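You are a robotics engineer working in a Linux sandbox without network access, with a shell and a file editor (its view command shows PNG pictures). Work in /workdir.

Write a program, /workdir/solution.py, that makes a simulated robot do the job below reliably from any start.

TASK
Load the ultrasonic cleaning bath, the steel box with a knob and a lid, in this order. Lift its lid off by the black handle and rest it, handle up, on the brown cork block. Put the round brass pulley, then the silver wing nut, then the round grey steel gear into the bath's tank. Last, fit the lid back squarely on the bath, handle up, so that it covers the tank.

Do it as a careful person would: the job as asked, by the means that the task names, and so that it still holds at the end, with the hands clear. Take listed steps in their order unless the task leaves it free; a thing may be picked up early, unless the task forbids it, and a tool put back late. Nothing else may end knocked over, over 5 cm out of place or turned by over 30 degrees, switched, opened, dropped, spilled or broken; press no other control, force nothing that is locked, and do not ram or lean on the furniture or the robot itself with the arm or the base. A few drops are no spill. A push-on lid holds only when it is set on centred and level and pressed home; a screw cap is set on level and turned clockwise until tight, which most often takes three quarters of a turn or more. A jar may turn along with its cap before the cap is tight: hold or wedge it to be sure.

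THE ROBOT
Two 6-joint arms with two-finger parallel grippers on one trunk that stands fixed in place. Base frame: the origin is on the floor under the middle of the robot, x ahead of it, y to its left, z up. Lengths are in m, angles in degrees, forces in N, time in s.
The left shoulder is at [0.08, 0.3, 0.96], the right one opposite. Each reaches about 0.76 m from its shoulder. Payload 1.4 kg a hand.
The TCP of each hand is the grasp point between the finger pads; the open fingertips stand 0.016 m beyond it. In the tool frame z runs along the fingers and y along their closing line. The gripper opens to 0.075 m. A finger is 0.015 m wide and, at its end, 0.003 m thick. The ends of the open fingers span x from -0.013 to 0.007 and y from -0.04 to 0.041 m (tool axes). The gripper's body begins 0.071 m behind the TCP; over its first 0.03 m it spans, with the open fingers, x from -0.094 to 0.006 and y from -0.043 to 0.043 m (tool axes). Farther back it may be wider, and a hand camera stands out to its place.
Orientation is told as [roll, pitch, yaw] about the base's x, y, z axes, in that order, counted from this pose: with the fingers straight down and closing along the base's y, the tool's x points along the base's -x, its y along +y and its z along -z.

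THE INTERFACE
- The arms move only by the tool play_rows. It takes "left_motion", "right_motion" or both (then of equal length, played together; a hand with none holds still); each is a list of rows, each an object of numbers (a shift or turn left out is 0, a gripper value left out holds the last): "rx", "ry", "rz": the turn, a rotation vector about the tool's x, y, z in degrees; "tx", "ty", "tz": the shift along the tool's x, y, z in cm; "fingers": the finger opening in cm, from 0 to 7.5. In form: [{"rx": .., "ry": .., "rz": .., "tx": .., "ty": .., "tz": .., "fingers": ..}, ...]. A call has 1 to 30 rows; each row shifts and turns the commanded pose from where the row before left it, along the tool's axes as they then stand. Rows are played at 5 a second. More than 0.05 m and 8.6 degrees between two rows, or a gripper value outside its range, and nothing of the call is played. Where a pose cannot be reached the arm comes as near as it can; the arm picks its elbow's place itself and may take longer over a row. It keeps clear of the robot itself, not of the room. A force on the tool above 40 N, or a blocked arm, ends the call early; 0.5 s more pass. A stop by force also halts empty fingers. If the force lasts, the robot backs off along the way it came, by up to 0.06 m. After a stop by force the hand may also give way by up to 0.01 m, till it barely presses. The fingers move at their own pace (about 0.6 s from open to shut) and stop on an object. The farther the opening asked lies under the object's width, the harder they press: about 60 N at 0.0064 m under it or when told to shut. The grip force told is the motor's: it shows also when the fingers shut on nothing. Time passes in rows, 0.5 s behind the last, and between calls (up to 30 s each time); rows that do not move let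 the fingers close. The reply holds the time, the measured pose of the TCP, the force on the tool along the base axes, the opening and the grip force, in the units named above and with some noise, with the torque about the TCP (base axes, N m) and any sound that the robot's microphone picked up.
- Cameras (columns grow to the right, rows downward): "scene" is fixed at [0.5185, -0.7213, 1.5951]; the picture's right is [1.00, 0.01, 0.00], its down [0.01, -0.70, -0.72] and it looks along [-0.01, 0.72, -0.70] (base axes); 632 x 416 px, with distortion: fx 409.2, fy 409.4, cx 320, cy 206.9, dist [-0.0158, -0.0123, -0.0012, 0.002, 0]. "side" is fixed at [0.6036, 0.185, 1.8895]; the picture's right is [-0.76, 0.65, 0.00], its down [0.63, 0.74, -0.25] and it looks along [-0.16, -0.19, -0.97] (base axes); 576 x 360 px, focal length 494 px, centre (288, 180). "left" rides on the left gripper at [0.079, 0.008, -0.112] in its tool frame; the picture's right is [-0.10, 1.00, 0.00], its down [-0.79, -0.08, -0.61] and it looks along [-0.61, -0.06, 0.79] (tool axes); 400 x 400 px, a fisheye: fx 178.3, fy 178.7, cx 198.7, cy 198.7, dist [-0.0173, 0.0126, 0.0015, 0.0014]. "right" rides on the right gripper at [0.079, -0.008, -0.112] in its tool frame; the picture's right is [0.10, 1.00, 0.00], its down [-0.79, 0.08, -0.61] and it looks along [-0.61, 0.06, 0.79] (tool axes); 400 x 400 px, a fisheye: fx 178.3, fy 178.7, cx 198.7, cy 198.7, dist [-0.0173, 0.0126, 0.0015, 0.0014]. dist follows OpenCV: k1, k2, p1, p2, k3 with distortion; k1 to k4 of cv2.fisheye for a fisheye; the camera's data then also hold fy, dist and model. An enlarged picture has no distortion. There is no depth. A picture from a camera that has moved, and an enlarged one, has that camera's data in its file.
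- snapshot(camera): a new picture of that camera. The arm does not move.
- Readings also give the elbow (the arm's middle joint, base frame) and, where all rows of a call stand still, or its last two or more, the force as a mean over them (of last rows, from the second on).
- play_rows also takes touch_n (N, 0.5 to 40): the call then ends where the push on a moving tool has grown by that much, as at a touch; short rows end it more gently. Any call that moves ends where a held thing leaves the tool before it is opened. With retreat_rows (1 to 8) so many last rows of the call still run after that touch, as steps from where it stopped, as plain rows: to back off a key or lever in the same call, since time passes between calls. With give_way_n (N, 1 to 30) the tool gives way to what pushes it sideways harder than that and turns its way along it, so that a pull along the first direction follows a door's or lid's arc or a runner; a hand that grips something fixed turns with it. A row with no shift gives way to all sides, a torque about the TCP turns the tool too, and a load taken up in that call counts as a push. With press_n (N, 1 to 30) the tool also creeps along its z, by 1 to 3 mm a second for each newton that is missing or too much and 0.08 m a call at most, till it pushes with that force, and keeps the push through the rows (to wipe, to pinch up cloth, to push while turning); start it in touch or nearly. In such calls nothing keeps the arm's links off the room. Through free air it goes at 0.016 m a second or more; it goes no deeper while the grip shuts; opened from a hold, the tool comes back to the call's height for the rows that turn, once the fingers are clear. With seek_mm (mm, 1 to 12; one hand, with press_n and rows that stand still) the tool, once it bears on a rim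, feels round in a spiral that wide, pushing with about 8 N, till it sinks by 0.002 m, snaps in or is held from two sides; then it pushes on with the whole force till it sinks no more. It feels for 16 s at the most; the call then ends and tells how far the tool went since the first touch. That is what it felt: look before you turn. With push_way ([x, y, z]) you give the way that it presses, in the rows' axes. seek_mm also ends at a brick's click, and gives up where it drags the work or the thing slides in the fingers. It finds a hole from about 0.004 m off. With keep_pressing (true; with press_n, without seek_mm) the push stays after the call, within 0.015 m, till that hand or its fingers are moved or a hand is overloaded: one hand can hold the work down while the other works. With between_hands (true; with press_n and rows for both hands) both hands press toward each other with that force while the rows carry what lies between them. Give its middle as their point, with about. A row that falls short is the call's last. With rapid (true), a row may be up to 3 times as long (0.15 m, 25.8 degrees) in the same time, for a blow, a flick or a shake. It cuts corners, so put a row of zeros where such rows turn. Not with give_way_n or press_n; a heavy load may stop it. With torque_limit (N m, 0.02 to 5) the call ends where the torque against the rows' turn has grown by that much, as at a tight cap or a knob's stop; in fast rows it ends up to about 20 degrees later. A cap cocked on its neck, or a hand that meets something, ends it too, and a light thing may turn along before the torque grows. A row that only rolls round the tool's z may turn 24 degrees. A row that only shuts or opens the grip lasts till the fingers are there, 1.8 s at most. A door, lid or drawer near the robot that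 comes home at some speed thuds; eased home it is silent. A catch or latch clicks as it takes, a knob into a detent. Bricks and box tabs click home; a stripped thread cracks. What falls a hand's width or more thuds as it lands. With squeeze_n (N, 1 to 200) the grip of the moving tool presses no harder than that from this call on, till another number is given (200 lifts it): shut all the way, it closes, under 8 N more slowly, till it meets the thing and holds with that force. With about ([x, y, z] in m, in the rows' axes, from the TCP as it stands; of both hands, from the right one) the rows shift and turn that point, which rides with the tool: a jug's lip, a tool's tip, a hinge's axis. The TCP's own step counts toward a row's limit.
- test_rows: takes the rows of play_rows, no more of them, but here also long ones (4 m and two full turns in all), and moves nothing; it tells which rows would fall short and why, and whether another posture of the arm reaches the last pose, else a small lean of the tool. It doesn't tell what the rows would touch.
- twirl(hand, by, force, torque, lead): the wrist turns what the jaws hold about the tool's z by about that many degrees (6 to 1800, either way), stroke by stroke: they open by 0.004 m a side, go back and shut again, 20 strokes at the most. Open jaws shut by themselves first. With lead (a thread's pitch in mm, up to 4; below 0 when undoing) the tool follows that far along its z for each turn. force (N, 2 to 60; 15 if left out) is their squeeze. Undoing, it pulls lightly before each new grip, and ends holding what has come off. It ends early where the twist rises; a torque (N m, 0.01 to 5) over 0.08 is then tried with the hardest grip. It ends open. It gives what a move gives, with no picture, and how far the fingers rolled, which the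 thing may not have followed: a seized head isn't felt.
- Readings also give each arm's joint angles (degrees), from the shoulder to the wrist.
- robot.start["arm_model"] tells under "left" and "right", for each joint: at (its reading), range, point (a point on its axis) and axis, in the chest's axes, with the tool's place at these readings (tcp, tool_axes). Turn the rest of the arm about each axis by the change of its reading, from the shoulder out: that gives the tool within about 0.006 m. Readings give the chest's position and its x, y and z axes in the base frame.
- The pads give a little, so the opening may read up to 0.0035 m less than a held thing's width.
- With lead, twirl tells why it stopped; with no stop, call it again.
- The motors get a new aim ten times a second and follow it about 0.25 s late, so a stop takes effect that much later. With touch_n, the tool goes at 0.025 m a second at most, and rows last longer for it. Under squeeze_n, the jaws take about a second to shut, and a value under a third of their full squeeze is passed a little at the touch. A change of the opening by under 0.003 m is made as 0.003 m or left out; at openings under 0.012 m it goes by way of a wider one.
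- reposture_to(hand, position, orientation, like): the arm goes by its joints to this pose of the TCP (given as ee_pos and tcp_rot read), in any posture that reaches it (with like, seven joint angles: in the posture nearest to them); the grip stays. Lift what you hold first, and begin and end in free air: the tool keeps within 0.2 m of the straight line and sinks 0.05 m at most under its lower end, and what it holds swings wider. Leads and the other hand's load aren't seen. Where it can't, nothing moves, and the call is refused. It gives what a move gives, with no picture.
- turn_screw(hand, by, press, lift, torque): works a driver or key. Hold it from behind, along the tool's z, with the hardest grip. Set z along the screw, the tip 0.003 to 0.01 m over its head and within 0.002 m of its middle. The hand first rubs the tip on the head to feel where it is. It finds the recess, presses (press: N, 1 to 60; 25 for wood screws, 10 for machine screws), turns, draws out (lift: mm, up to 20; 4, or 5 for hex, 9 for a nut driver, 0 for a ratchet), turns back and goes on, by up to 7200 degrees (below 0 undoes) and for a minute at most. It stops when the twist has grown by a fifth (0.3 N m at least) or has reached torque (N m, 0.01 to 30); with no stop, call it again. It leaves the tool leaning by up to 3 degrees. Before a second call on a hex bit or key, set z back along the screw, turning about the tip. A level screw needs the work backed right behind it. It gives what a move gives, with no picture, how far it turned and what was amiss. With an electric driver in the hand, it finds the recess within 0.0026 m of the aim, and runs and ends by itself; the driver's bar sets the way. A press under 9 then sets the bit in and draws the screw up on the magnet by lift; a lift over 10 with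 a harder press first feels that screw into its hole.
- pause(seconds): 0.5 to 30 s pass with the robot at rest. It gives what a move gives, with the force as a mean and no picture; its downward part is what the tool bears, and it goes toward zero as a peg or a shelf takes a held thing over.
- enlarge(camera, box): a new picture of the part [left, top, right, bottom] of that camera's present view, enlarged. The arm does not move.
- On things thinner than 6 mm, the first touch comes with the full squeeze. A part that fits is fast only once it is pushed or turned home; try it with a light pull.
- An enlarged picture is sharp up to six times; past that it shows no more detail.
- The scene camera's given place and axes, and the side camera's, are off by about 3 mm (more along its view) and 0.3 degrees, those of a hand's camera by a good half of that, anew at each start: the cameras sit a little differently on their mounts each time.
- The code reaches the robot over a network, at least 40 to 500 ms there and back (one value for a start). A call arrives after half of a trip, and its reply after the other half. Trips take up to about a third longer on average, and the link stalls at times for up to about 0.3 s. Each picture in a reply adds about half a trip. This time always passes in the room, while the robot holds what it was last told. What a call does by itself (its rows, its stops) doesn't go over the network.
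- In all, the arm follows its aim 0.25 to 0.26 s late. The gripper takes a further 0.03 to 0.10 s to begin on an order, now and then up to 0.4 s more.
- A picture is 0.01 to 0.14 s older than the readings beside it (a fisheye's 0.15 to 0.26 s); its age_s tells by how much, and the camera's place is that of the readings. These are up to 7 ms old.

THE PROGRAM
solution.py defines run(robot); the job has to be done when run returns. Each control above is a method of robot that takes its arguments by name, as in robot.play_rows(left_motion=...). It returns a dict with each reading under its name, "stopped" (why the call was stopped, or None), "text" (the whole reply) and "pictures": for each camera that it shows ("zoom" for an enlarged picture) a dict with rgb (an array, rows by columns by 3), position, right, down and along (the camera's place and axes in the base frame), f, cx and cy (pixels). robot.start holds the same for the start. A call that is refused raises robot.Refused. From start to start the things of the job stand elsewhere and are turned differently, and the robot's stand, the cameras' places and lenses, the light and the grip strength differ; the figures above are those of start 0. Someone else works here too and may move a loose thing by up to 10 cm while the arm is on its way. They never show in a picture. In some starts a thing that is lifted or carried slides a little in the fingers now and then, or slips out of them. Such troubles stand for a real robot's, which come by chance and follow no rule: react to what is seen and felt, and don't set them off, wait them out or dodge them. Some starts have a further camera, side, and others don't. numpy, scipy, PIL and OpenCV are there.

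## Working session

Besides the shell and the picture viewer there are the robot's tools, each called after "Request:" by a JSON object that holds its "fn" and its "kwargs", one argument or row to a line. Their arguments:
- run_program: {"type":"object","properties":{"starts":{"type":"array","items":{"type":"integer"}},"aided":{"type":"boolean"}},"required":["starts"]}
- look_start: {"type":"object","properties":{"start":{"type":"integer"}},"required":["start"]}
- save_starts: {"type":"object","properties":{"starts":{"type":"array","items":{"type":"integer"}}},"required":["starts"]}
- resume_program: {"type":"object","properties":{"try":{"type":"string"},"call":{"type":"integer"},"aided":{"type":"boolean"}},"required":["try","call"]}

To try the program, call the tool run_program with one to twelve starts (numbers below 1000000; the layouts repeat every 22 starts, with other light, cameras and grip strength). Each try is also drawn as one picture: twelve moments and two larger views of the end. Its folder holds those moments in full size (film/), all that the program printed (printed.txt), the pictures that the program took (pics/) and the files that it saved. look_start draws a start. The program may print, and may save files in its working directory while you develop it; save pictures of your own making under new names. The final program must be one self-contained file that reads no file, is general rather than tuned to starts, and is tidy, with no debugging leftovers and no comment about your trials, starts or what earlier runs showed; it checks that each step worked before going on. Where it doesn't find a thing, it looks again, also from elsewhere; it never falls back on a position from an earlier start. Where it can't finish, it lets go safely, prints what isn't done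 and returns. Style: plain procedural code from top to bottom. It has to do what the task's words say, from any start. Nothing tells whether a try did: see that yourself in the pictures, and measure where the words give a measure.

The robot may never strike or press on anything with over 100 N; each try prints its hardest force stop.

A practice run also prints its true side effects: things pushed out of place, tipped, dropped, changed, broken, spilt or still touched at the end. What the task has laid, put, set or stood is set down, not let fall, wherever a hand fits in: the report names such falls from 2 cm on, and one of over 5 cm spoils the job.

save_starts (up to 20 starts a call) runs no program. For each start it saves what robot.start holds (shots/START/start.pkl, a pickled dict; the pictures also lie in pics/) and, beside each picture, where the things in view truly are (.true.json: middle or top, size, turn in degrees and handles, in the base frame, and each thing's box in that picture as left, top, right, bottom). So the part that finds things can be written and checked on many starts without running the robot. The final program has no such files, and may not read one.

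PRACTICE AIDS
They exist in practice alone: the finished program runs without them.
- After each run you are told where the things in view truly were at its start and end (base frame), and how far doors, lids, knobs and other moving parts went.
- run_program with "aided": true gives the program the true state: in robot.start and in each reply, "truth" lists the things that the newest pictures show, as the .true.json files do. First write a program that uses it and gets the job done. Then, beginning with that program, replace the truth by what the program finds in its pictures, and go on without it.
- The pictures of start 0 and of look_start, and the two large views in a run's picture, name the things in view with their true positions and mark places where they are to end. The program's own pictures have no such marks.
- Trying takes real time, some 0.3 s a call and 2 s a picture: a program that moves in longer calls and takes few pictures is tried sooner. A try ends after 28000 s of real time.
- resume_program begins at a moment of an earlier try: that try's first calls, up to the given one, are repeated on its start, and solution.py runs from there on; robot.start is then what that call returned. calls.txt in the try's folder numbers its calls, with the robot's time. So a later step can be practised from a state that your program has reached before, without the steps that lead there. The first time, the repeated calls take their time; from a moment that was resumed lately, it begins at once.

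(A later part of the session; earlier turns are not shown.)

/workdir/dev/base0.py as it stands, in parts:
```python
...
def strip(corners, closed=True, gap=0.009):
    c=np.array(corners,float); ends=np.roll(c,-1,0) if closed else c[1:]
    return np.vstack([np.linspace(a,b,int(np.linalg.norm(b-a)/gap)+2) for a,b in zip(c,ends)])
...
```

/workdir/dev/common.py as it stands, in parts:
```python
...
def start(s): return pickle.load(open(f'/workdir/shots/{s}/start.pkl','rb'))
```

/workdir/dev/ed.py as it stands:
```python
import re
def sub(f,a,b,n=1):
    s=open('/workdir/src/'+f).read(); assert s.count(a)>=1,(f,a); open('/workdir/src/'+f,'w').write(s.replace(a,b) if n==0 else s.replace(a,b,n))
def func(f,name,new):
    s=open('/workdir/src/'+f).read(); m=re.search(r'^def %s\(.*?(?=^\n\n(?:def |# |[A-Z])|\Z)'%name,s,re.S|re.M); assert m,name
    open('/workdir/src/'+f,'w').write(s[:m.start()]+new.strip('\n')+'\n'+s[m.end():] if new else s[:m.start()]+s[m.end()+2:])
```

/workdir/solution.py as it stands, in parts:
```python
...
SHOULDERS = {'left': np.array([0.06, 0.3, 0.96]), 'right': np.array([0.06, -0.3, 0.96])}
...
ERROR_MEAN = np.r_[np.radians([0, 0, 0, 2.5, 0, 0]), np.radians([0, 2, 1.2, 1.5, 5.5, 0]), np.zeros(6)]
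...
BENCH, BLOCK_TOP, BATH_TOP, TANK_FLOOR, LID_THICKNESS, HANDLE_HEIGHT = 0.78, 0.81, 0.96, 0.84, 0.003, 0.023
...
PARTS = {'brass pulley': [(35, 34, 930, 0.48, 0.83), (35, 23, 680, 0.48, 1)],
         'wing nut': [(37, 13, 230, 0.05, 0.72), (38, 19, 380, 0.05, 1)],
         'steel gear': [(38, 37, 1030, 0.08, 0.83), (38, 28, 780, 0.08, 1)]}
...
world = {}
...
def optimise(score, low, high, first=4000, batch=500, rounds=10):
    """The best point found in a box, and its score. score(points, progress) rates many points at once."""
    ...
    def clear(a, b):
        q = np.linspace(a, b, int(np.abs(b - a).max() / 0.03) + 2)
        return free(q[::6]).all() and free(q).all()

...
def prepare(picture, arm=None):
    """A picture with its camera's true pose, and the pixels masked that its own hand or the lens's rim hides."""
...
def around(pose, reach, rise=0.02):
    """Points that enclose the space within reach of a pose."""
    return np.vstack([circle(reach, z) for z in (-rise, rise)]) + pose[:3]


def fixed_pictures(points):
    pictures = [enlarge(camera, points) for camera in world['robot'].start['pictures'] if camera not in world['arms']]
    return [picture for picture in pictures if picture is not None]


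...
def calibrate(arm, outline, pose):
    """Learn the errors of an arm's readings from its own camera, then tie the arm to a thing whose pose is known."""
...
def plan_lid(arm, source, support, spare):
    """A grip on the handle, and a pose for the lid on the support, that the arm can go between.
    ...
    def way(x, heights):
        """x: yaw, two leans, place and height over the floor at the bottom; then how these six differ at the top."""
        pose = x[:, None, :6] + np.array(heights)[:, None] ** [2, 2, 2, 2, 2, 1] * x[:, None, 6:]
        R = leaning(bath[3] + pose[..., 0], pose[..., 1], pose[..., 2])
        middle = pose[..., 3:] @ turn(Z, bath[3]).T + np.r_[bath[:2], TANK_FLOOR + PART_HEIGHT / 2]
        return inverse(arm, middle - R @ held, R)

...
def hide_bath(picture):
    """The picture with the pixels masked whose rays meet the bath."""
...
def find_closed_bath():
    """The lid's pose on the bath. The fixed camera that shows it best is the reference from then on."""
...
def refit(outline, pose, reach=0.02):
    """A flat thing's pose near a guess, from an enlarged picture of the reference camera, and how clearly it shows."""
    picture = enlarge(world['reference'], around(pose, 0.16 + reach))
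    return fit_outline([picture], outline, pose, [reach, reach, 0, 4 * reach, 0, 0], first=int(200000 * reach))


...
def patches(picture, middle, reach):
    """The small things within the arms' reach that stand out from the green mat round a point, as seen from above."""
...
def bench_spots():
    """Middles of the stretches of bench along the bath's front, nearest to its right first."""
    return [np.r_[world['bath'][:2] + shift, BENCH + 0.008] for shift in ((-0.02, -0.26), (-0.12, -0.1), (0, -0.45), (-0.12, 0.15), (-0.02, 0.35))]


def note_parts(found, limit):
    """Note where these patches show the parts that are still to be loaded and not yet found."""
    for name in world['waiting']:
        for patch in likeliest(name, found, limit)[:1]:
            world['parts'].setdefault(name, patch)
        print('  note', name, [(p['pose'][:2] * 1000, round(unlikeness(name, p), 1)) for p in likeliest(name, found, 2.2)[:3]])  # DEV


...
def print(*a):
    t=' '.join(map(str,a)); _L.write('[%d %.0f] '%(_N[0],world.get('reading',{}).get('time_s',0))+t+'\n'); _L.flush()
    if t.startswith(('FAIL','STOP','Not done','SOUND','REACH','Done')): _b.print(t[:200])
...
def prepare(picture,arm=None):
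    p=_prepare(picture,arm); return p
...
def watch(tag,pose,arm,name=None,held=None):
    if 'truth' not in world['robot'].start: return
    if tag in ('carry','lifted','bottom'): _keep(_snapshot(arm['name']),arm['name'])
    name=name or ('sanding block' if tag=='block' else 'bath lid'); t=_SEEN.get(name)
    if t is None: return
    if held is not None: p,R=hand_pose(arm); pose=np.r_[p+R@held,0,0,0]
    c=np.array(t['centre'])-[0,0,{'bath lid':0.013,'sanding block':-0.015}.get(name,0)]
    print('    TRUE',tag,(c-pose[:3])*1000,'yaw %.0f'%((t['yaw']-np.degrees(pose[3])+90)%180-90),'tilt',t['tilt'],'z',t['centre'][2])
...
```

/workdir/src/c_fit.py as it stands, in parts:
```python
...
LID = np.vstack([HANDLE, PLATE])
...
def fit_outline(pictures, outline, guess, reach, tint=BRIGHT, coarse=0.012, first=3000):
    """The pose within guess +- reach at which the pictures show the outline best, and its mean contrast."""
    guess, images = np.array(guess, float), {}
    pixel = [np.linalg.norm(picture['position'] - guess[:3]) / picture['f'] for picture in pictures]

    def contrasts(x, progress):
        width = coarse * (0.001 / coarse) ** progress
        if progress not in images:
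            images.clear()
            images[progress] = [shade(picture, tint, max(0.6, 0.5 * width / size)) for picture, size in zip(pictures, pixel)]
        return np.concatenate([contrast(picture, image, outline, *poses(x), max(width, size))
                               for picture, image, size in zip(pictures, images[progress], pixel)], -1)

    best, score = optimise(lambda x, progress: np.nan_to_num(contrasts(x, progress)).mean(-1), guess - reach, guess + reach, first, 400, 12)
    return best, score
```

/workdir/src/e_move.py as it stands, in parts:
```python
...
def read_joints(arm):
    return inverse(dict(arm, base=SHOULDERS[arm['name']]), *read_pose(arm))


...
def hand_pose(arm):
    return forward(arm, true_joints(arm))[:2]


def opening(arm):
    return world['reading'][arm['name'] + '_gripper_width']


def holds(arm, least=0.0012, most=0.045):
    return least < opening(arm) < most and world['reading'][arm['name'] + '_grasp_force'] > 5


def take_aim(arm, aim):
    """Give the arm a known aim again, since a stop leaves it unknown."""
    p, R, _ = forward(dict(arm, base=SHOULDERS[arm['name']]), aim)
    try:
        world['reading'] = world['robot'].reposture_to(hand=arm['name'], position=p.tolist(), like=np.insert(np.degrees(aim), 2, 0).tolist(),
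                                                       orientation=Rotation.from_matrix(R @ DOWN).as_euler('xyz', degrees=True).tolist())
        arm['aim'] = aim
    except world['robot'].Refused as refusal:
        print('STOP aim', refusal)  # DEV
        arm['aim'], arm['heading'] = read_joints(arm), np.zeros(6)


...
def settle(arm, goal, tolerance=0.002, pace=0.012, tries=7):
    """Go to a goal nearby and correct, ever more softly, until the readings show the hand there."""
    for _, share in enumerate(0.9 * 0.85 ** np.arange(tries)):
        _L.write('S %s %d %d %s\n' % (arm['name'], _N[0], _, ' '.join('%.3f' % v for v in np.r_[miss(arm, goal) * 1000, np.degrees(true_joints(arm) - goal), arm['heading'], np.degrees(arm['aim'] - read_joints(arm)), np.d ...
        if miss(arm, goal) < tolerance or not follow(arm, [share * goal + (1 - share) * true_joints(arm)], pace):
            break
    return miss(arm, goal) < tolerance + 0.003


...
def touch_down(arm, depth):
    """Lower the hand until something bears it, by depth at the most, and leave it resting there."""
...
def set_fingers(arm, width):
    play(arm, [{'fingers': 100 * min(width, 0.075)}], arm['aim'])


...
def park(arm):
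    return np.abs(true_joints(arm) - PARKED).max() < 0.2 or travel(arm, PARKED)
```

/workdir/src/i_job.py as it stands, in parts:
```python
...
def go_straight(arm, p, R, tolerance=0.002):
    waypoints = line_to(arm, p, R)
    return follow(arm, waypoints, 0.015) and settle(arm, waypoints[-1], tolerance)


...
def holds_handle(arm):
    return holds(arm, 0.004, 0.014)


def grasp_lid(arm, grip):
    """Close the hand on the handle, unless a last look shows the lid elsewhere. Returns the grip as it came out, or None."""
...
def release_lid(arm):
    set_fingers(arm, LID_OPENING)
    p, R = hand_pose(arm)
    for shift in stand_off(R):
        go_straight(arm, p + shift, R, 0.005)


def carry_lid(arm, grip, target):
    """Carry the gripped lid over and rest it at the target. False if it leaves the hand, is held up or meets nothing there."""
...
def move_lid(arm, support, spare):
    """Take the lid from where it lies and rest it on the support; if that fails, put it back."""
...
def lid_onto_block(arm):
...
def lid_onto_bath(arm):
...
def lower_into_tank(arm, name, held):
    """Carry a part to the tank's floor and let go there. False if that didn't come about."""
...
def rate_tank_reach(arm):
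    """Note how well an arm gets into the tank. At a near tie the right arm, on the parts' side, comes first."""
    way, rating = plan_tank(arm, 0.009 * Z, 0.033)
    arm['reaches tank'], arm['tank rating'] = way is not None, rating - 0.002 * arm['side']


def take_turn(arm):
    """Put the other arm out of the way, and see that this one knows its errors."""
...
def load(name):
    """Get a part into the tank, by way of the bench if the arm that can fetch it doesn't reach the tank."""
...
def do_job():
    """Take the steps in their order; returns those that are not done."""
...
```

```bash
cd /workdir && cat src/i_job.py; cat dev/devtail.py; cat dev/build.py
```

```text
# ---------------------------------------------------------------- handling the lid

def line_to(arm, p, R, count=4):
    """Joint waypoints for a straight run of the hand to a pose."""
    start, start_R = hand_pose(arm)
    share = np.linspace(0, 1, count + 1)[1:, None]
    twist = Rotation.from_matrix(R @ start_R.T).as_rotvec()
    return inverse(arm, start + share * (p - start), Rotation.from_rotvec(share * twist).as_matrix() @ start_R)


def go_straight(arm, p, R, tolerance=0.002):
    waypoints = line_to(arm, p, R)
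    return follow(arm, waypoints, 0.015) and settle(arm, waypoints[-1], tolerance)


def hand_on(lid, grip):
    p, R = poses(lid)
    return p + R @ grip[0], R @ grip[1]


def holds_handle(arm):
    return holds(arm, 0.004, 0.014)


def grasp_lid(arm, grip):
    """Close the hand on the handle, unless a last look shows the lid elsewhere. Returns the grip as it came out, or None."""
    lid = world['lid']
    p, R = hand_on(lid, grip)
    set_fingers(arm, LID_OPENING)
    near = inverse(arm, p + stand_off(R)[1], R)
    if not (travel(arm, near) and settle(arm, near, 0.003)):
        return None
    picture = snapshot(arm['name'])
    seen, score = fit_outline([picture], LID, lid, [0.015, 0.015, 0, 0.06, 0, 0], coarse=0.006)
    handle, handle_score = fit_outline([picture], HANDLE, seen, [0.008, 0.008, 0, 0, 0, 0], coarse=0.004)
    print('  near lid', (seen - lid)[:4] * [1000, 1000, 1000, 57.3], round(score, 2), (handle - lid)[:2] * 1000, round(handle_score, 2))  # DEV
    if handle_score < 0.12 or fit_outline([picture], LID, lid, [0.11, 0.11, 0, 0.6, 0, 0], first=20000)[1] > score + 0.04:
        return None
    across = R[:, 1] * ((handle - lid)[:3] @ R[:, 1])
    lid, p = lid + np.r_[across, 0, 0, 0], p + across
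    if go_straight(arm, p + stand_off(R)[0], R) and go_straight(arm, p, R, 0.0015):
        set_fingers(arm, 0)
        print('  grip', opening(arm), (hand_pose(arm)[0] - p) @ R * 1000)  # DEV
        if holds_handle(arm):
            (hand_p, hand_R), (lid_p, lid_R) = hand_pose(arm), poses(lid)
            hand_p = hand_p - R[:, 1] * ((hand_p - p) @ R[:, 1])
            return lid_R.T @ (hand_p - lid_p), lid_R.T @ hand_R
    release_lid(arm)
    return None


def release_lid(arm):
    set_fingers(arm, LID_OPENING)
    p, R = hand_pose(arm)
    for shift in stand_off(R):
        go_straight(arm, p + shift, R, 0.005)


def carry_lid(arm, grip, target):
    """Carry the gripped lid over and rest it at the target. False if it leaves the hand, is held up or meets nothing there."""
    way = carry_poses(world['lid'], target[None])[0]
    for stage in (way[1:7], way[7:13], np.linspace(way[12], target + [0, 0, 0.012, 0, 0, 0], 6)[1:]):
        q = inverse(arm, *hand_on(stage, grip))
        arrived = (follow(arm, q, 0.025) or holds_handle(arm)) and settle(arm, q[-1], 0.003)
        p, R = hand_pose(arm)
        R = R @ grip[1].T
        world['lid'] = np.r_[p - R @ grip[0], stage[-1, 3] + Rotation.from_matrix(R @ poses(stage[-1])[1].T).as_rotvec()[2], 0, 0]
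        print('  carry', opening(arm), round(miss(arm, q[-1]) * 1000, 1))  # DEV
        watch('carry', stage[-1], arm)  # DEV
        if not (arrived and holds_handle(arm)):
            return False
    follow(arm, [inverse(arm, *hand_on(target, grip))], 0.005)
    world['lid'] = target
    return touch_down(arm, 0.02)


def move_lid(arm, support, spare):
    """Take the lid from where it lies and rest it on the support; if that fails, put it back."""
    source = world['lid']
    plan = plan_lid(arm, source, support, spare)
    grip = plan and grasp_lid(arm, plan[0])
    if grip:
        if not carry_lid(arm, grip, plan[1]) and holds_handle(arm):
            carry_lid(arm, grip, source)
        if not holds_handle(arm):
            world['lid'][2] = BATH_TOP if np.linalg.norm((world['lid'] - world['bath'])[:2]) < 0.1 else BLOCK_TOP
        release_lid(arm)


def lid_onto_block(arm):
    closed = world['lid']
    for _ in range(6):
        block = find_block(arm)
        if block is not None:
            watch('block', block, arm)  # DEV
            move_lid(arm, block + [0, 0, LID_THICKNESS, 0, 0, 0], (0.04, 0.015))
        elif world['lid'][2] < BLOCK_TOP + 0.08:
            move_lid(arm, closed, (0, 0))
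        else:
            return False
        lid = find_lid(arm)
        watch('found', world['lid'], arm)  # DEV
        if lid is None:
            return False
        if abs(lid[2] - BLOCK_TOP) < 0.01 and not lid[4:].any():
            is_open = find_open_bath(closed - [0, 0, LID_THICKNESS, 0, 0, 0])
            world['lid offset'] = np.clip(0.75 * (closed - world['bath'])[:2], -0.01, 0.01)
            return is_open
    return False


def slide_lid(arm, seat):
    """Slide the lid, which lies on the bath, the last millimetres to its seat."""
    lid = world['lid']
    plan = plan_lid(arm, lid, seat, (0, 0))
    if plan and grasp_lid(arm, plan[0]):
        (p, R), twist = hand_pose(arm), turn(Z, seat[3] - lid[3])
        go_straight(arm, seat[:3] + twist @ (p - lid[:3]), twist @ R, 0.0012)
        world['lid'] = seat
        release_lid(arm)


def lid_onto_bath(arm):
    find_open_bath(world['bath'])
    seat, off = world['bath'] + np.r_[world['lid offset'], LID_THICKNESS, 0, 0, 0], np.inf
    for attempt in range(8):
        if off < 0.02:
            slide_lid(arm, seat)
        elif find_lid(arm) is not None:
            watch('found', world['lid'], arm)  # DEV
            move_lid(arm, seat, (0, 0))
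        else:
            return False
        park(arm)
        lid, score = refit(LID, seat, 0.03)
        print('  seat', (lid - seat)[:4] * [1000, 1000, 1000, 57.3], round(score, 2))  # DEV
        off = np.linalg.norm((lid - seat)[:4] * [1, 1, 0, 0.12]) if score > 0.25 else np.inf
        if off < 0.02:
            world['lid'] = lid
        if off < 0.004 + 0.0005 * attempt:
            return True
    return False


# ---------------------------------------------------------------- handling the parts

def pick(arm, name, above):
    """Lift a part that a camera has just seen from above. Returns where it is in the tool's axes, or None."""
    part = world['parts'][name]
    pose, plan = part['pose'], plan_pick(arm, name, part)
    if plan is None:
        return None
    p, R = plan
    set_fingers(arm, pick_opening(part))
    near = inverse(arm, p + 0.045 * Z, R)
    if not (travel(arm, near, 0.025) and settle(arm, near, 0.003)):
        return None
    picture = enlarge(arm['name'], around(pose, 0.03, 0.015))
    found = [] if picture is None else patches(picture, pose[:3], 0.05)
    found = [patch for patch in found if patch['area'] > 0.4 * part['area'] and off_ray(pose[:3], picture['position'], patch['pose'][:3]) < 0.014]
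    print('  near', [((q['pose'] - pose)[:2] * 1000, q['area']) for q in found])  # DEV
    watch('near', pose, arm, name)  # DEV
    if not found:
        return None
    seen = cross_rays(pose, (above, picture['position']), (pose[:3], max(found, key=lambda patch: patch['area'])['pose'][:3]))
    print('  crossed', (seen - pose)[:3] * 1000)  # DEV
    p = p + (seen - pose)[:3] * [1, 1, 0]
    go_straight(arm, p + 0.028 * Z, R)
    go_straight(arm, p + 0.007 * Z, R, 0.0015)
    touch_down(arm, 0.02)
    low_p, low_R = hand_pose(arm)
    held = low_R.T @ (np.r_[seen[:2], low_p[2] - p[2] + pose[2]] - low_p) * [1, 0, 1]
    set_fingers(arm, 0)
    world['handled'].add(name)
    print('  grip', opening(arm), world['reading'][arm['name'] + '_grasp_force'], (low_p - p) * 1000, held * 1000)  # DEV
    if not holds(arm, most=part['size'][1] + 0.005):
        set_fingers(arm, pick_opening(part))
    go_straight(arm, p + 0.05 * Z, R, 0.006)
    watch('lifted', pose, arm, name, held)  # DEV
    return held if holds(arm) else None


def carry_part(arm, held, goal):
    return travel(arm, goal, 0.025, np.r_[held, 0.02][None], 0.035) and settle(arm, goal, 0.003) and holds(arm)


def set_down(arm, name, held, part):
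    """Rest the held part on the bench, as part tells, and let go of it. False if it isn't brought there."""
    plan = plan_pick(arm, name, part)
    if not (plan and carry_part(arm, held, inverse(arm, plan[0] + 0.045 * Z, plan[1]))):
        return False
    p, R = plan
    go_straight(arm, p + 0.012 * Z, R)
    touch_down(arm, 0.025)
    set_fingers(arm, pick_opening(part))
    go_straight(arm, p + 0.05 * Z, R, 0.006)
    return True


def bath_is_in_place(arm):
    """Whether the reference camera and the hand's camera together show the rim where it should be."""
    bath = world['bath']
    pictures = [enlarge(world['reference'], around(bath, 0.27)), snapshot(arm['name'])]
    seen, score = fit_outline(pictures, RIM, bath, [0.11, 0.11, 0, 0.4, 0, 0], first=20000)
    print('  in place', (seen - bath)[:4] * [1000, 1000, 1000, 57.3], round(score, 2))  # DEV
    return score < 0.15 or np.linalg.norm((seen - bath)[:4] * [1, 1, 0, 0.1]) < 0.012


def lower_into_tank(arm, name, held):
    """Carry a part to the tank's floor and let go there. False if that didn't come about."""
    ways = (plan_tank(arm, held, opening(arm))[0] for _ in range(3))
    way = next((way for way in ways if way is not None), None)
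    if way is None or not (carry_part(arm, held, way[0]) and bath_is_in_place(arm)):
        return False
    depth, on_track = 0, True
    while on_track and depth < 15:
        watch('tank', world['bath'], arm, name, held)  # DEV
        depth += 3
        on_track = follow(arm, way[depth - 2:depth + 1], 0.012) and miss(arm, way[depth]) < 0.014
        if on_track:
            settle(arm, way[depth], 0.004, tries=3)
        on_track = on_track and holds(arm) and miss(arm, way[depth]) < 0.01
        print('  down', depth, round(miss(arm, way[depth]) * 1000, 1), opening(arm), world['reading'][arm['name'] + '_contact_force'])  # DEV
    if on_track:
        p, R = hand_pose(arm)
        follow(arm, [inverse(arm, p - np.clip((p + R @ held)[2] - TANK_FLOOR - 0.014, 0, 0.008) * Z, R)], 0.005)
        print('  crept', (hand_pose(arm)[0] - p) * 1000, world['reading'][arm['name'] + '_contact_force'])  # DEV
        watch('bottom', world['bath'], arm, name, held)  # DEV
        set_fingers(arm, opening(arm) + 0.008)
    for depth in range(depth - 3, -1, -3):
        follow(arm, way[depth:depth + 3][::-1], 0.015)
        settle(arm, way[depth], 0.004, tries=2)
    return on_track


def rate_tank_reach(arm):
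    """Note how well an arm gets into the tank. At a near tie the right arm, on the parts' side, comes first."""
    way, rating = plan_tank(arm, 0.009 * Z, 0.033)
    arm['reaches tank'], arm['tank rating'] = way is not None, rating - 0.002 * arm['side']


def take_turn(arm):
    """Put the other arm out of the way, and see that this one knows its errors."""
    if not all(park(other) for other in world['arms'].values() if other is not arm):
        return False
    if not arm['calibrated'] and calibrate(arm, RIM, world['bath']):
        rate_tank_reach(arm)
    return arm['calibrated']


def arms_for(name):
    """The arms, best first: those that can take the part where it was last seen, then by how well they get into the tank."""
    known = world['parts'].get(name)
    return sorted(world['arms'].values(), key=lambda arm: (known is not None and plan_pick(arm, name, known) is None, -arm['tank rating']))


def fetch(name):
    """Find the part and lift it with the first arm that can. Returns that arm and where it holds the part, or None."""
    for _ in range(6):
        for arm in arms_for(name):
            above = find_part(arm, name) if take_turn(arm) else None
            if above is not None:
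                break
        else:
            return None
        held = pick(arm, name, above)
        if held is not None:
            return arm, held
    return None


def load(name):
    """Get a part into the tank, by way of the bench if the arm that can fetch it doesn't reach the tank."""
    watcher = max(arms_for(name), key=lambda arm: arm['reaches tank'])
    view = plan_view(watcher, tank_floor()[10::99, 10::193].reshape(-1, 3), 0.32) if take_turn(watcher) else None
    before, let_go = look_into_tank(watcher, view), False
    for _ in range(6):
        fetched = fetch(name)
        if fetched is None:
            break
        (arm, held), part = fetched, world['parts'].pop(name)
        if arm['reaches tank']:
            let_go = lower_into_tank(arm, name, held)
        else:
            part = find_shared_spot(arm, name, part) or part
        on_bench = holds(arm) and any(set_down(arm, name, held, part) for _ in range(2))
        if holds(arm):
            return False
        last_place = np.r_[hand_pose(arm)[0][:2], part['pose'][2:]]
        spot = None if on_bench or not take_turn(watcher) else newcomer(before, look_into_tank(watcher, view))
        if spot is not None:
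            watch('in', np.r_[spot, 0, 0, 0], arm, name)  # DEV
            world['loaded'].append(spot)
            return True
        world['parts'][name] = dict(part, pose=last_place)
        if on_bench and arm['reaches tank']:
            find_open_bath(world['bath'])
    return let_go


# ---------------------------------------------------------------- the job

def do_job():
    """Take the steps in their order; returns those that are not done."""
    left, arms = world['arms']['left'], world['arms'].values()
    todo = ['lid on the cork block', *(name + ' in the tank' for name in PARTS), 'lid back on the bath']
    world['bath'] = world['lid'] = find_closed_bath()
    if world['lid'] is None or not all(map(park, arms)):
        return todo
    world['bath'] = world['lid'] = refit(LID, world['lid'], 0.04)[0]
    watch('closed', world['lid'], left)  # DEV
    if not (calibrate(left, LID, world['lid']) and lid_onto_block(left)):
        return todo
    for arm in arms:
        rate_tank_reach(arm)
    middle = bench_spots()[0]
    note_parts([patch for picture in fixed_pictures(around(middle, 0.3)) for patch in patches(hide_bath(picture), middle, 0.3)], 2.2)
    for done, name in enumerate(PARTS, 1):
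        print(name)  # DEV
        if not load(name):
            return todo[done:]
        world['waiting'].remove(name)
        world['parts'].pop(name, None)
    print('lid back')  # DEV
    return [] if take_turn(left) and lid_onto_bath(left) else todo[-1:]


def run(robot):
    world.clear()
    world.update(robot=robot, reading=robot.start, arms={}, parts={}, waiting=list(PARTS), handled=set(), loaded=[])
    for name, side in (('left', 1), ('right', -1)):
        arm = {'name': name, 'side': side, 'base': SHOULDERS[name], 'error': ERROR_MEAN, 'heading': np.zeros(6), 'calibrated': False}
        world['arms'][name], arm['aim'] = arm, read_joints(arm)
        prepare(robot.start['pictures'][name], arm)
    world['fixed'] = [camera for camera in robot.start['pictures'] if camera not in world['arms']]
    undone = do_job()
    if world['bath'] is not None:
        for arm in world['arms'].values():
            park(arm)
    print('Not done: ' + ', '.join(undone) if undone else 'Done.')
import pickle as _pk, builtins as _b, time as _time
np.set_printoptions(linewidth=220,suppress=True,precision=1,legacy='1.25')
_L=open('dev.txt','w'); _P=[]; _SEEN={}
def print(*a):
    t=' '.join(map(str,a)); _L.write('[%d %.0f] '%(_N[0],world.get('reading',{}).get('time_s',0))+t+'\n'); _L.flush()
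    if t.startswith(('FAIL','STOP','Not done','SOUND','REACH','Done')): _b.print(t[:200])
_N=[0]; NOSIDE=2
class _Robot:
    def __init__(s,r):
        s.r=r; s.start=r.start; s.Refused=r.Refused
        if NOSIDE and int(r.start['pictures']['scene']['rgb'].sum())%NOSIDE==0: r.start['pictures'].pop('side',None); _L.write('no side\n')
    def __getattr__(s,n):
        def f(**k):
            _N[0]+=1; r=getattr(s.r,n)(**k)
            if r.get('stopped'): print('TEXT',r['text'][:900].replace('\n',' | '))
            for key in r:
                if 'sound' in key: print('SOUND',r[key])
                if 'reach' in key: print('REACH',key,r[key])
            for t in r.get('truth') or []:
                if t['name'] in ('bath lid','sanding block','ultrasonic bath',*PARTS):
                    o=_SEEN.get(t['name']); _SEEN[t['name']]=t
                    if o and t['name'] in ('sanding block','ultrasonic bath',*PARTS) and o['centre'][2]<0.8+0.1*(t['name'][0]=='u') and np.linalg.norm(np.subtract(o['centre'],t['centre'])[:2])>0.002 and abs(t['centre'][2]-o['centre'][2])<0.008: print('MOVED',t['name'],o['centre'],t['centre'],o['yaw'],t['yaw'])
            return r
        return f
_prepare=prepare
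def prepare(picture,arm=None):
    p=_prepare(picture,arm); return p
_snapshot,_enlarge=snapshot,enlarge
def _keep(p,camera):
    if p is not None: _P.append(dict(p,call=_N[0],camera=camera,jpg=cv2.imencode('.png',p['rgb'])[1],rgb=None,hidden=np.packbits(p['hidden']),things={**{k:v.copy() for k,v in world.items() if isinstance(v,np.ndarray)},**{k:v['pose'] for k,v in world['parts'].items()}},truth=dict(_SEEN)))
    return p
def snapshot(camera): return _keep(_snapshot(camera),camera)
def enlarge(camera,points): return _keep(_enlarge(camera,points),camera)
def watch(tag,pose,arm,name=None,held=None):
    if 'truth' not in world['robot'].start: return
    if tag in ('carry','lifted','bottom'): _keep(_snapshot(arm['name']),arm['name'])
    name=name or ('sanding block' if tag=='block' else 'bath lid'); t=_SEEN.get(name)
    if t is None: return
    if held is not None: p,R=hand_pose(arm); pose=np.r_[p+R@held,0,0,0]
    c=np.array(t['centre'])-[0,0,{'bath lid':0.013,'sanding block':-0.015}.get(name,0)]
    print('    TRUE',tag,(c-pose[:3])*1000,'yaw %.0f'%((t['yaw']-np.degrees(pose[3])+90)%180-90),'tilt',t['tilt'],'z',t['centre'][2])
_run=run
def run(robot):
    t=_time.process_time()
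    try: _run(_Robot(robot))
    finally:
        print('cpu',round(_time.process_time()-t),'drift',[np.degrees(a['aim']-read_joints(a)) for a in world['arms'].values()])
        _pk.dump(_P,open('pics.pkl','wb'))
import sys,glob,re
src=''.join(open(f).read() for f in sorted(glob.glob('/workdir/src/[a-w]_*.py')))
if sys.argv[1:]==['final']:
    src=''.join(l for l in src.splitlines(True) if not l.rstrip().endswith('# DEV'))
else:
    for f in sys.argv[1:]: src+='\n\n'+open(f).read()
open('/workdir/solution.py','w').write(src); print(len(src.splitlines()),'lines')
```

```bash
cd /workdir && rm -rf src_bak4 && cp -r src src_bak4 && cat > /tmp/e1.py <<'EOF'
exec(open('dev/ed.py').read())
sub('e_move.py', """    except world['robot'].Refused as refusal:
        print('STOP aim', refusal)  # DEV
""", """    except world['robot'].Refused:
        print('STOP aim')  # DEV
""")
sub('e_move.py', "for _, share in enumerate(0.9 * 0.85 ** np.arange(tries)):", "for share in 0.9 * 0.85 ** np.arange(tries):")
import re
t=open('src/e_move.py').read()
t=''.join(l for l in t.splitlines(True) if '_L.write' not in l)
open('src/e_move.py','w').write(t)
sub('c_fit.py', """    best, score = optimise(lambda x, progress: np.nan_to_num(contrasts(x, progress)).mean(-1), guess - reach, guess + reach, first, 400, 12)
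    return best, score
""", """    return optimise(lambda x, progress: np.nan_to_num(contrasts(x, progress)).mean(-1), guess - reach, guess + reach, first, 400, 12)
""")
sub('i_job.py', "def lower_into_tank(arm, name, held):", "def lower_into_tank(arm, held):")
sub('i_job.py', "let_go = lower_into_tank(arm, name, held)", "let_go = lower_into_tank(arm, held)")
sub('i_job.py', "watch('tank', world['bath'], arm, name, held)", "watch('tank', world['bath'], arm, world['waiting'][0], held)")
sub('i_job.py', "watch('bottom', world['bath'], arm, name, held)", "watch('bottom', world['bath'], arm, world['waiting'][0], held)")
func('i_job.py', 'move_lid', '''def move_lid(arm, support, spare):
    """Take the lid from where it lies and rest it on the support; if that fails, put it back, or else down where it is."""
    source = world['lid']
    plan = plan_lid(arm, source, support, spare)
    grip = plan and grasp_lid(arm, plan[0])
    if not grip:
        return
    for target in (plan[1], source):
        if carry_lid(arm, grip, target) or not holds_handle(arm):
            break
    else:
        touch_down(arm, 0.25)
    if not holds_handle(arm):
        world['lid'][2] = BATH_TOP if np.linalg.norm((world['lid'] - world['bath'])[:2]) < 0.1 else BLOCK_TOP
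    release_lid(arm)
''')
t=open('src/i_job.py').read()
t=t[:t.index('def do_job():')]+'''def do_job(todo):
    """Take the steps in their order, and strike each off the list once it is seen to be done."""
    left, arms = world['arms']['left'], world['arms'].values()
    lid = find_closed_bath()
    if lid is None:
        return
    world['bath'] = world['lid'] = lid
    if not all(map(park, arms)):
        return
    world['bath'] = world['lid'] = refit(LID, lid, 0.04)[0]
    watch('closed', world['lid'], left)  # DEV
    if not (calibrate(left, LID, world['lid']) and lid_onto_block(left)):
        return
    todo.pop(0)

    for arm in arms:
        rate_tank_reach(arm)
    middle = bench_spots()[0]
    note_parts([patch for picture in fixed_pictures(around(middle, 0.3)) for patch in patches(hide_bath(picture), middle, 0.3)], 2.2)
    for name in PARTS:
        print(name)  # DEV
        if not load(name):
            return
        world['waiting'].remove(name)
        world['parts'].pop(name, None)
        todo.pop(0)

    print('lid back')  # DEV
    if take_turn(left) and lid_onto_bath(left):
        todo.pop(0)


def withdraw(arm):
    """Rest whatever the hand still holds on what lies below it, let go, and take the arm out of the way."""
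    if holds(arm) and touch_down(arm, 0.3):
        set_fingers(arm, opening(arm) + 0.015)
        p, R = hand_pose(arm)
        go_straight(arm, p + 0.05 * Z, R, 0.006)
    if 'bath' in world:
        park(arm)


def run(robot):
    world.clear()
    world.update(robot=robot, reading=robot.start, arms={}, parts={}, waiting=list(PARTS), handled=set(), loaded=[])
    for name, side in (('left', 1), ('right', -1)):
        arm = {'name': name, 'side': side, 'base': SHOULDERS[name], 'error': ERROR_MEAN, 'heading': np.zeros(6), 'calibrated': False}
        world['arms'][name], arm['aim'] = arm, read_joints(arm)
        prepare(robot.start['pictures'][name], arm)
    world['fixed'] = [camera for camera in robot.start['pictures'] if camera not in world['arms']]
    todo = ['lid on the cork block', *(name + ' in the tank' for name in PARTS), 'lid back on the bath']
    try:
        do_job(todo)
    except robot.Refused as refusal:
        print('Refused:', refusal)
    for arm in world['arms'].values():
        withdraw(arm)
    print('Not done: ' + ', '.join(todo) if todo else 'Done.')
'''
open('src/i_job.py','w').write(t)
EOF
python3 /tmp/e1.py && python3 dev/build.py final && cat > dev/lint.py <<'EOF'
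import ast,re
src=open('/workdir/solution.py').read(); tree=ast.parse(src)
import builtins
top=set()
for n in tree.body:
    if isinstance(n,ast.FunctionDef): top.add(n.name)
    elif isinstance(n,(ast.Import,ast.ImportFrom)): top|={a.asname or a.name for a in n.names}
    elif isinstance(n,ast.Assign): top|={x.id for t in n.targets for x in ast.walk(t) if isinstance(x,ast.Name)}
loads={x.id for x in ast.walk(tree) if isinstance(x,ast.Name) and isinstance(x.ctx,ast.Load)}
print('unused top',top-loads)
for f in tree.body:
    if isinstance(f,ast.FunctionDef):
        st={x.id for x in ast.walk(f) if isinstance(x,ast.Name) and isinstance(x.ctx,ast.Store)}|{a.arg for x in ast.walk(f) if isinstance(x,ast.arguments) for a in x.args}|{x.name for x in ast.walk(f) if isinstance(x,(ast.FunctionDef,ast.ExceptHandler)) and x is not f and x.name}
        ld={x.id for x in ast.walk(f) if isinstance(x,ast.Name) and isinstance(x.ctx,ast.Load)}
        if st-ld-{'_'}: print(f.name,'unused',st-ld-{'_'})
        if ld-st-top-set(dir(builtins)): print(f.name,'undefined',ld-st-top-set(dir(builtins)))
        if st&top: print(f.name,'shadows',st&top)
print('longest',max(map(len,src.splitlines())), sum(len(l)>140 for l in src.splitlines()))
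print('no doc',[f.name for f in tree.body if isinstance(f,ast.FunctionDef) and not ast.get_docstring(f)])
EOF
python3 dev/lint.py; grep -h newcomer runs/01[5-9]*/dev.txt runs/020*/dev.txt | awk '{print $4}' | sort -n | head -12 | tr '\n' ' '; echo; grep MOVED runs/*/dev.txt | python3 -c "
import sys,re,numpy as np
for l in sys.stdin:
    v=re.findall(r'\[([-\d., ]+)\]',l)[-2:]
    a,b=[np.array(eval(x)) for x in v]
    if np.linalg.norm(a-b)>0.02: print(l.strip()[:170])
"; grep -l "left the\|leaves\|slip" runs/*/dev.txt
```

```text
1333 lines
unused top {'run'}
fit_arm_error shadows {'miss', 'gaps'}
finger shadows {'opening'}
hand_balls shadows {'opening'}
travel shadows {'load'}
longest 151 14
no doc ['turn', 'flip', 'rectangle', 'circle', 'box_on', 'read_pose', 'read_joints', 'true_joints', 'hand_pose', 'opening', 'holds', 'set_fingers', 'park', 'snapshot', 'fixed_pictures', 'pick_opening', 'tank_walls', 'tank_floor', 'go_straight', 'hand_on', 'holds_handle', 'release_lid', 'lid_onto_block', 'lid_onto_bath', 'carry_part', 'run']
7.0 33.0 62.0 215.0 248.0 258.0 266.0 276.0 298.0 306.0 306.0 317.0 
runs/012_start9/dev.txt:[161 366] MOVED ultrasonic bath [0.607, -0.08, 0.87] [0.649, -0.059, 0.871] -94.0 -72.0
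runs/012_start9/dev.txt:[187 432] MOVED ultrasonic bath [0.649, -0.059, 0.871] [0.645, -0.002, 0.872] -72.0 -73.0
runs/017_start15/dev.txt:[146 311] MOVED wing nut [0.424, -0.199, 0.79] [0.432, -0.279, 0.79] -96.0 -108.0
runs/018_start21/dev.txt:[144 324] MOVED wing nut [0.441, -0.383, 0.79] [0.459, -0.436, 0.79] 179.0 -166.0
runs/019_start45/dev.txt:[138 313] MOVED wing nut [0.54, -0.291, 0.79] [0.475, -0.25, 0.79] -143.0 -124.0
runs/020_start54/dev.txt:[139 344] MOVED wing nut [0.422, -0.326, 0.79] [0.429, -0.391, 0.79] 130.0 145.0
runs/015_start13/dev.txt
runs/016_start17/dev.txt
runs/020_start61/dev.txt
```

```bash
cd /workdir && grep newcomer runs/01[5-9]*/dev.txt runs/020*/dev.txt | awk '$4<260' | cut -c1-120; for f in $(grep newcomer runs/01[5-9]*/dev.txt runs/020*/dev.txt | awk '$4<130' | cut -d: -f1 | sort -u); do echo $f; grep -B7 -A3 -E "newcomer (7|33|62)\.0" $f | cut -c1-170; done
```

```text
runs/015_start13/dev.txt:[126 289]   newcomer 7.0 7
runs/015_start13/dev.txt:[213 476]   newcomer 33.0 51
runs/015_start13/dev.txt:[253 549]   newcomer 62.0 229
runs/015_start2/dev.txt:[173 387]   newcomer 258.0 636
runs/016_start1/dev.txt:[197 399]   newcomer 215.0 294
runs/020_start54/dev.txt:[181 436]   newcomer 248.0 316
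runs/015_start13/dev.txt
[101 237] MOVED brass pulley [0.7, -0.286, 0.79] [0.701, -0.288, 0.791] 17.0 20.0
[101 238]   grip 0.0323 51.2 [ 2.3 -0.2 -2.4] [ 1.6  0.  12.3]
[106 247]     TRUE lifted [ 1.4 -8.6 -1.3] yaw 19 tilt 3 z 0.838
[106 247]   tank plan right [ -0.9  -1.5  -1.6 -10.  -10.7] [  7.7  33.1 -11.9] [-18.8  28.   16.2] [  50.   33.   14.    4. -105.   -0.] [43.5] 0.161
[106 247]   pick plan right 13.9 [-37.7  -6.6  41.5]
[117 271]   touch True 0.025 [ 1.4 -1.1 -7.3] [-0.7, -0.5, 3.7]
[125 289]   rim [-0.2  1.8  0.  -0.2] 0.32
[126 289]   newcomer 7.0 7
[128 296] rim [-0.1  0.   0.  -0. ] 0.55
[128 296]   pick plan right 16.9 [-38.7  -3.   40.5]
[128 296]   pick plan left -490.1 [-99.6   0.   48.7]
--
[192 433]   grip 0.0116 50.8 [-0.2 -0.7  0.5] [-4.7 -0.   8.2]
[195 437]     TRUE lifted [ 6.  -9.1 -1.6] yaw -72 tilt 1 z 0.841
[195 437]   tank plan right [-0.5 -1.2 -0.9 -3.4 -3.2] [  7.   31.6 -18.4] [-18.5  24.4  13.2] [  51.   33.   16.    5. -104.   -0.] [32.9] 0.172
[195 437]   pick plan right 21.2 [ 0.2  0.  -2.4]
[199 445] MOVED wing nut [0.476, -0.249, 0.799] [0.472, -0.25, 0.796] -72.0 -72.0
[203 455]   touch True 0.025 [  1.9   0.3 -10. ] [-1.1, 0.0, 6.5]
[212 476]   rim [ 0.5  1.7  0.  -0. ] 0.36
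[213 476]   newcomer 33.0 51
[213 476]     TRUE in [-172.3 -169.6  -58. ] yaw -72 tilt 0 z 0.79
[213 476] steel gear
[216 480]   rim [ 1.3 -0.1  0.  -0.3] 0.41
--
[235 514]     TRUE lifted [ 3.4 -8.8 -3.3] yaw -2 tilt 1 z 0.837
[235 514]   tank plan right [ 0.5 -2.1 -2.7 -4.  -4.2] [157.7 -10.4  57.2] [-64.1  26.2  15.9] [41. 25. 12.  4.  3.  4.] [21.3] 0.19
[235 514]   pick plan right 21.8 [180.   -0.   10.8]
[244 530] MOVED steel gear [0.528, -0.277, 0.794] [0.533, -0.276, 0.796] 178.0 178.0
[245 532] MOVED steel gear [0.533, -0.276, 0.796] [0.536, -0.276, 0.789] 178.0 178.0
[247 538]   touch True 0.025 [ 1.9 -0.2 -7.9] [1.6, 0.5, 5.7]
[252 549]   rim [ 0.   1.9  0.  -0.1] 0.4
[253 549]   newcomer 62.0 229
[253 549]     TRUE in [ -55.8 -200.6  -59. ] yaw -2 tilt 0 z 0.789
[253 549] lid back
[255 556] rim [-0.1  0.1  0.  -0. ] 0.55
```

```bash
cd /workdir && awk 'length>130 {print FILENAME":"FNR": "length" "$0}' src/*.py | grep -v "# DEV" | cut -c1-190
```

```text
src/c_fit.py:19: 137 BAR = chain([(-0.036, 0, 0.003), (-0.036, 0, 0.015), (-0.028, 0, 0.023), (0.028, 0, 0.023), (0.036, 0, 0.015), (0.036, 0, 0.003)], 0.006)
src/c_fit.py:66: 133     return optimise(lambda x, progress: np.nan_to_num(contrasts(x, progress)).mean(-1), guess - reach, guess + reach, first, 400, 12)
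src/d_room.py:15: 146                       + [rectangle(0.052, half, z, 0.014) - 0.044 * X for half, z in ((max(0.047, opening / 2 + 0.025), -0.057), (0.045, -0.08))])
src/d_room.py:17: 145                       chain([(-0.01, 0, -0.117, 0.008), (0.08, 0, -0.117, 0.012)], 0.02), (0.086, 0, -0.118, 0.025), (-0.082, 0, -0.088, 0.018)])
src/d_room.py:37: 150     return np.concatenate([place(balls[:, :3], p, R), along[0][..., 3:5, :], along[1], links[..., 3:, :]], -2), np.r_[balls[:, 3], [0.055] * 8, 0.047]
src/d_room.py:68: 151     return boxes + [box_on(part['pose'], part['size'] / 2, BENCH, BENCH + PART_HEIGHT) for name, part in world['parts'].items() if name not in without]
src/d_room.py:98: 134     vias = np.clip(start * (1 - share) + goal * share + RNG.normal(size=(900, 6)) * RNG.uniform(0.05, 0.7, (900, 1)), LOWEST, HIGHEST)
src/e_move.py:7: 135     return np.array(reading[name + '_ee_pos']), Rotation.from_euler('xyz', reading[name + '_tcp_rot'], degrees=True).as_matrix() @ DOWN
src/e_move.py:35: 141         world['reading'] = world['robot'].reposture_to(hand=arm['name'], position=p.tolist(), like=np.insert(np.degrees(aim), 2, 0).tolist(),
src/e_move.py:36: 137                                                        orientation=Rotation.from_matrix(R @ DOWN).as_euler('xyz', degrees=True).tolist())
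src/e_move.py:71: 143     return play(arm, [dict(zip(('tx', 'ty', 'tz', 'rx', 'ry', 'rz'), row)) for row in np.c_[shifts, turns].tolist()] + [{'tx': 0.0}], aims[-1])
src/f_look.py:50: 134     """For a hand camera at joints q: how far within its free view each point lies (radians), and the rays from the camera to them."""
src/f_look.py:54: 134     return np.minimum(1.05 - np.arccos(np.clip(own @ arm['mount'][1][:, 2], -1, 1)), np.arctan2(own[..., 0], own[..., 2]) + 0.5), rays
src/g_plan.py:53: 141         grip_p = HANDLE_HEIGHT * Z - np.einsum('nij,nj->ni', grip_R, lower_corner) + 0.012 * leaning(np.pi * np.round(back), sideways, 0) @ Z
src/g_plan.py:103: 132         return (np.minimum(least, 0.02) - 0.05 * np.maximum(askew - 0.55, 0) - 0.008 * askew - 0.03 * np.abs(x[:, 1]) + 0.004 * bend
src/g_plan.py:121: 131     """Joint waypoints that lower a part, held at this point of the tool, from over the bath to the tank's floor, and their rating.
src/h_find.py:23: 147         fits = {camera: fit_outline([snapshot(camera)], LID, [0.52, 0, BATH_TOP + LID_THICKNESS, 0, 0, 0], [0.28, 0.42, 0, 1.7, 0, 0], first=50000)
src/h_find.py:63: 149     for spot in spots[:1] + [np.r_[bath[:2] + shift, BLOCK_TOP] for shift in ((-0.05, 0.25), (0, 0.38), (0.08, 0.25), (-0.15, 0.1), (-0.05, -0.26))]:
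src/h_find.py:86: 135             fits = [fit_outline([snapshot(camera)], LID, np.r_[lid[:2], 0.88, 0, 0, 0], [0.25, 0.35, 0.1, 1.7, 0.3, 0.3], first=100000)
src/h_find.py:92: 151         flat, flat_score = max((fit_outline([picture], LID, np.r_[lid[:2], z, lid[3], 0, 0], [0.12, 0.12, 0, 1.6, 0, 0], first=20000) for z in levels),
src/h_find.py:113: 141     stark, warm, green = (sample(shade(picture, tint, size), pixels) for tint, size in ((NOT_GREEN, blur), (X - Z, blur), (Y - X, 3 * blur)))
src/h_find.py:116: 131     mat = cv2.morphologyEx(np.uint8(green > np.clip(np.nanpercentile(green, 90) / 2, 0.08, 0.16)), cv2.MORPH_OPEN, np.ones((9, 9)))
src/h_find.py:129: 149                           'size': (np.ptp(np.c_[columns, rows] @ axes, axis=0) + 1) / 1000, 'area': inside.sum(), 'warm': np.nanmedian(warm[inside]),
src/h_find.py:131: 132     return [patch for patch in found if min(np.linalg.norm(patch['pose'][:3] - shoulder) for shoulder in SHOULDERS.values()) < 0.72]
src/h_find.py:143: 138     found = [patch for patch in found if unlikeness(name, patch) <= min(limit, *(unlikeness(other, patch) for other in world['waiting']))]
src/h_find.py:149: 147     return [np.r_[world['bath'][:2] + shift, BENCH + 0.008] for shift in ((-0.02, -0.26), (-0.12, -0.1), (0, -0.45), (-0.12, 0.15), (-0.02, 0.35))]
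src/i_job.py:166: 146     found = [patch for patch in found if patch['area'] > 0.4 * part['area'] and off_ray(pose[:3], picture['position'], patch['pose'][:3]) < 0.014]
src/i_job.py:260: 139     return sorted(world['arms'].values(), key=lambda arm: (known is not None and plan_pick(arm, name, known) is None, -arm['tank rating']))
src/i_job.py:327: 133     note_parts([patch for picture in fixed_pictures(around(middle, 0.3)) for patch in patches(hide_bath(picture), middle, 0.3)], 2.2)
src/i_job.py:355: 133         arm = {'name': name, 'side': side, 'base': SHOULDERS[name], 'error': ERROR_MEAN, 'heading': np.zeros(6), 'calibrated': False}
```

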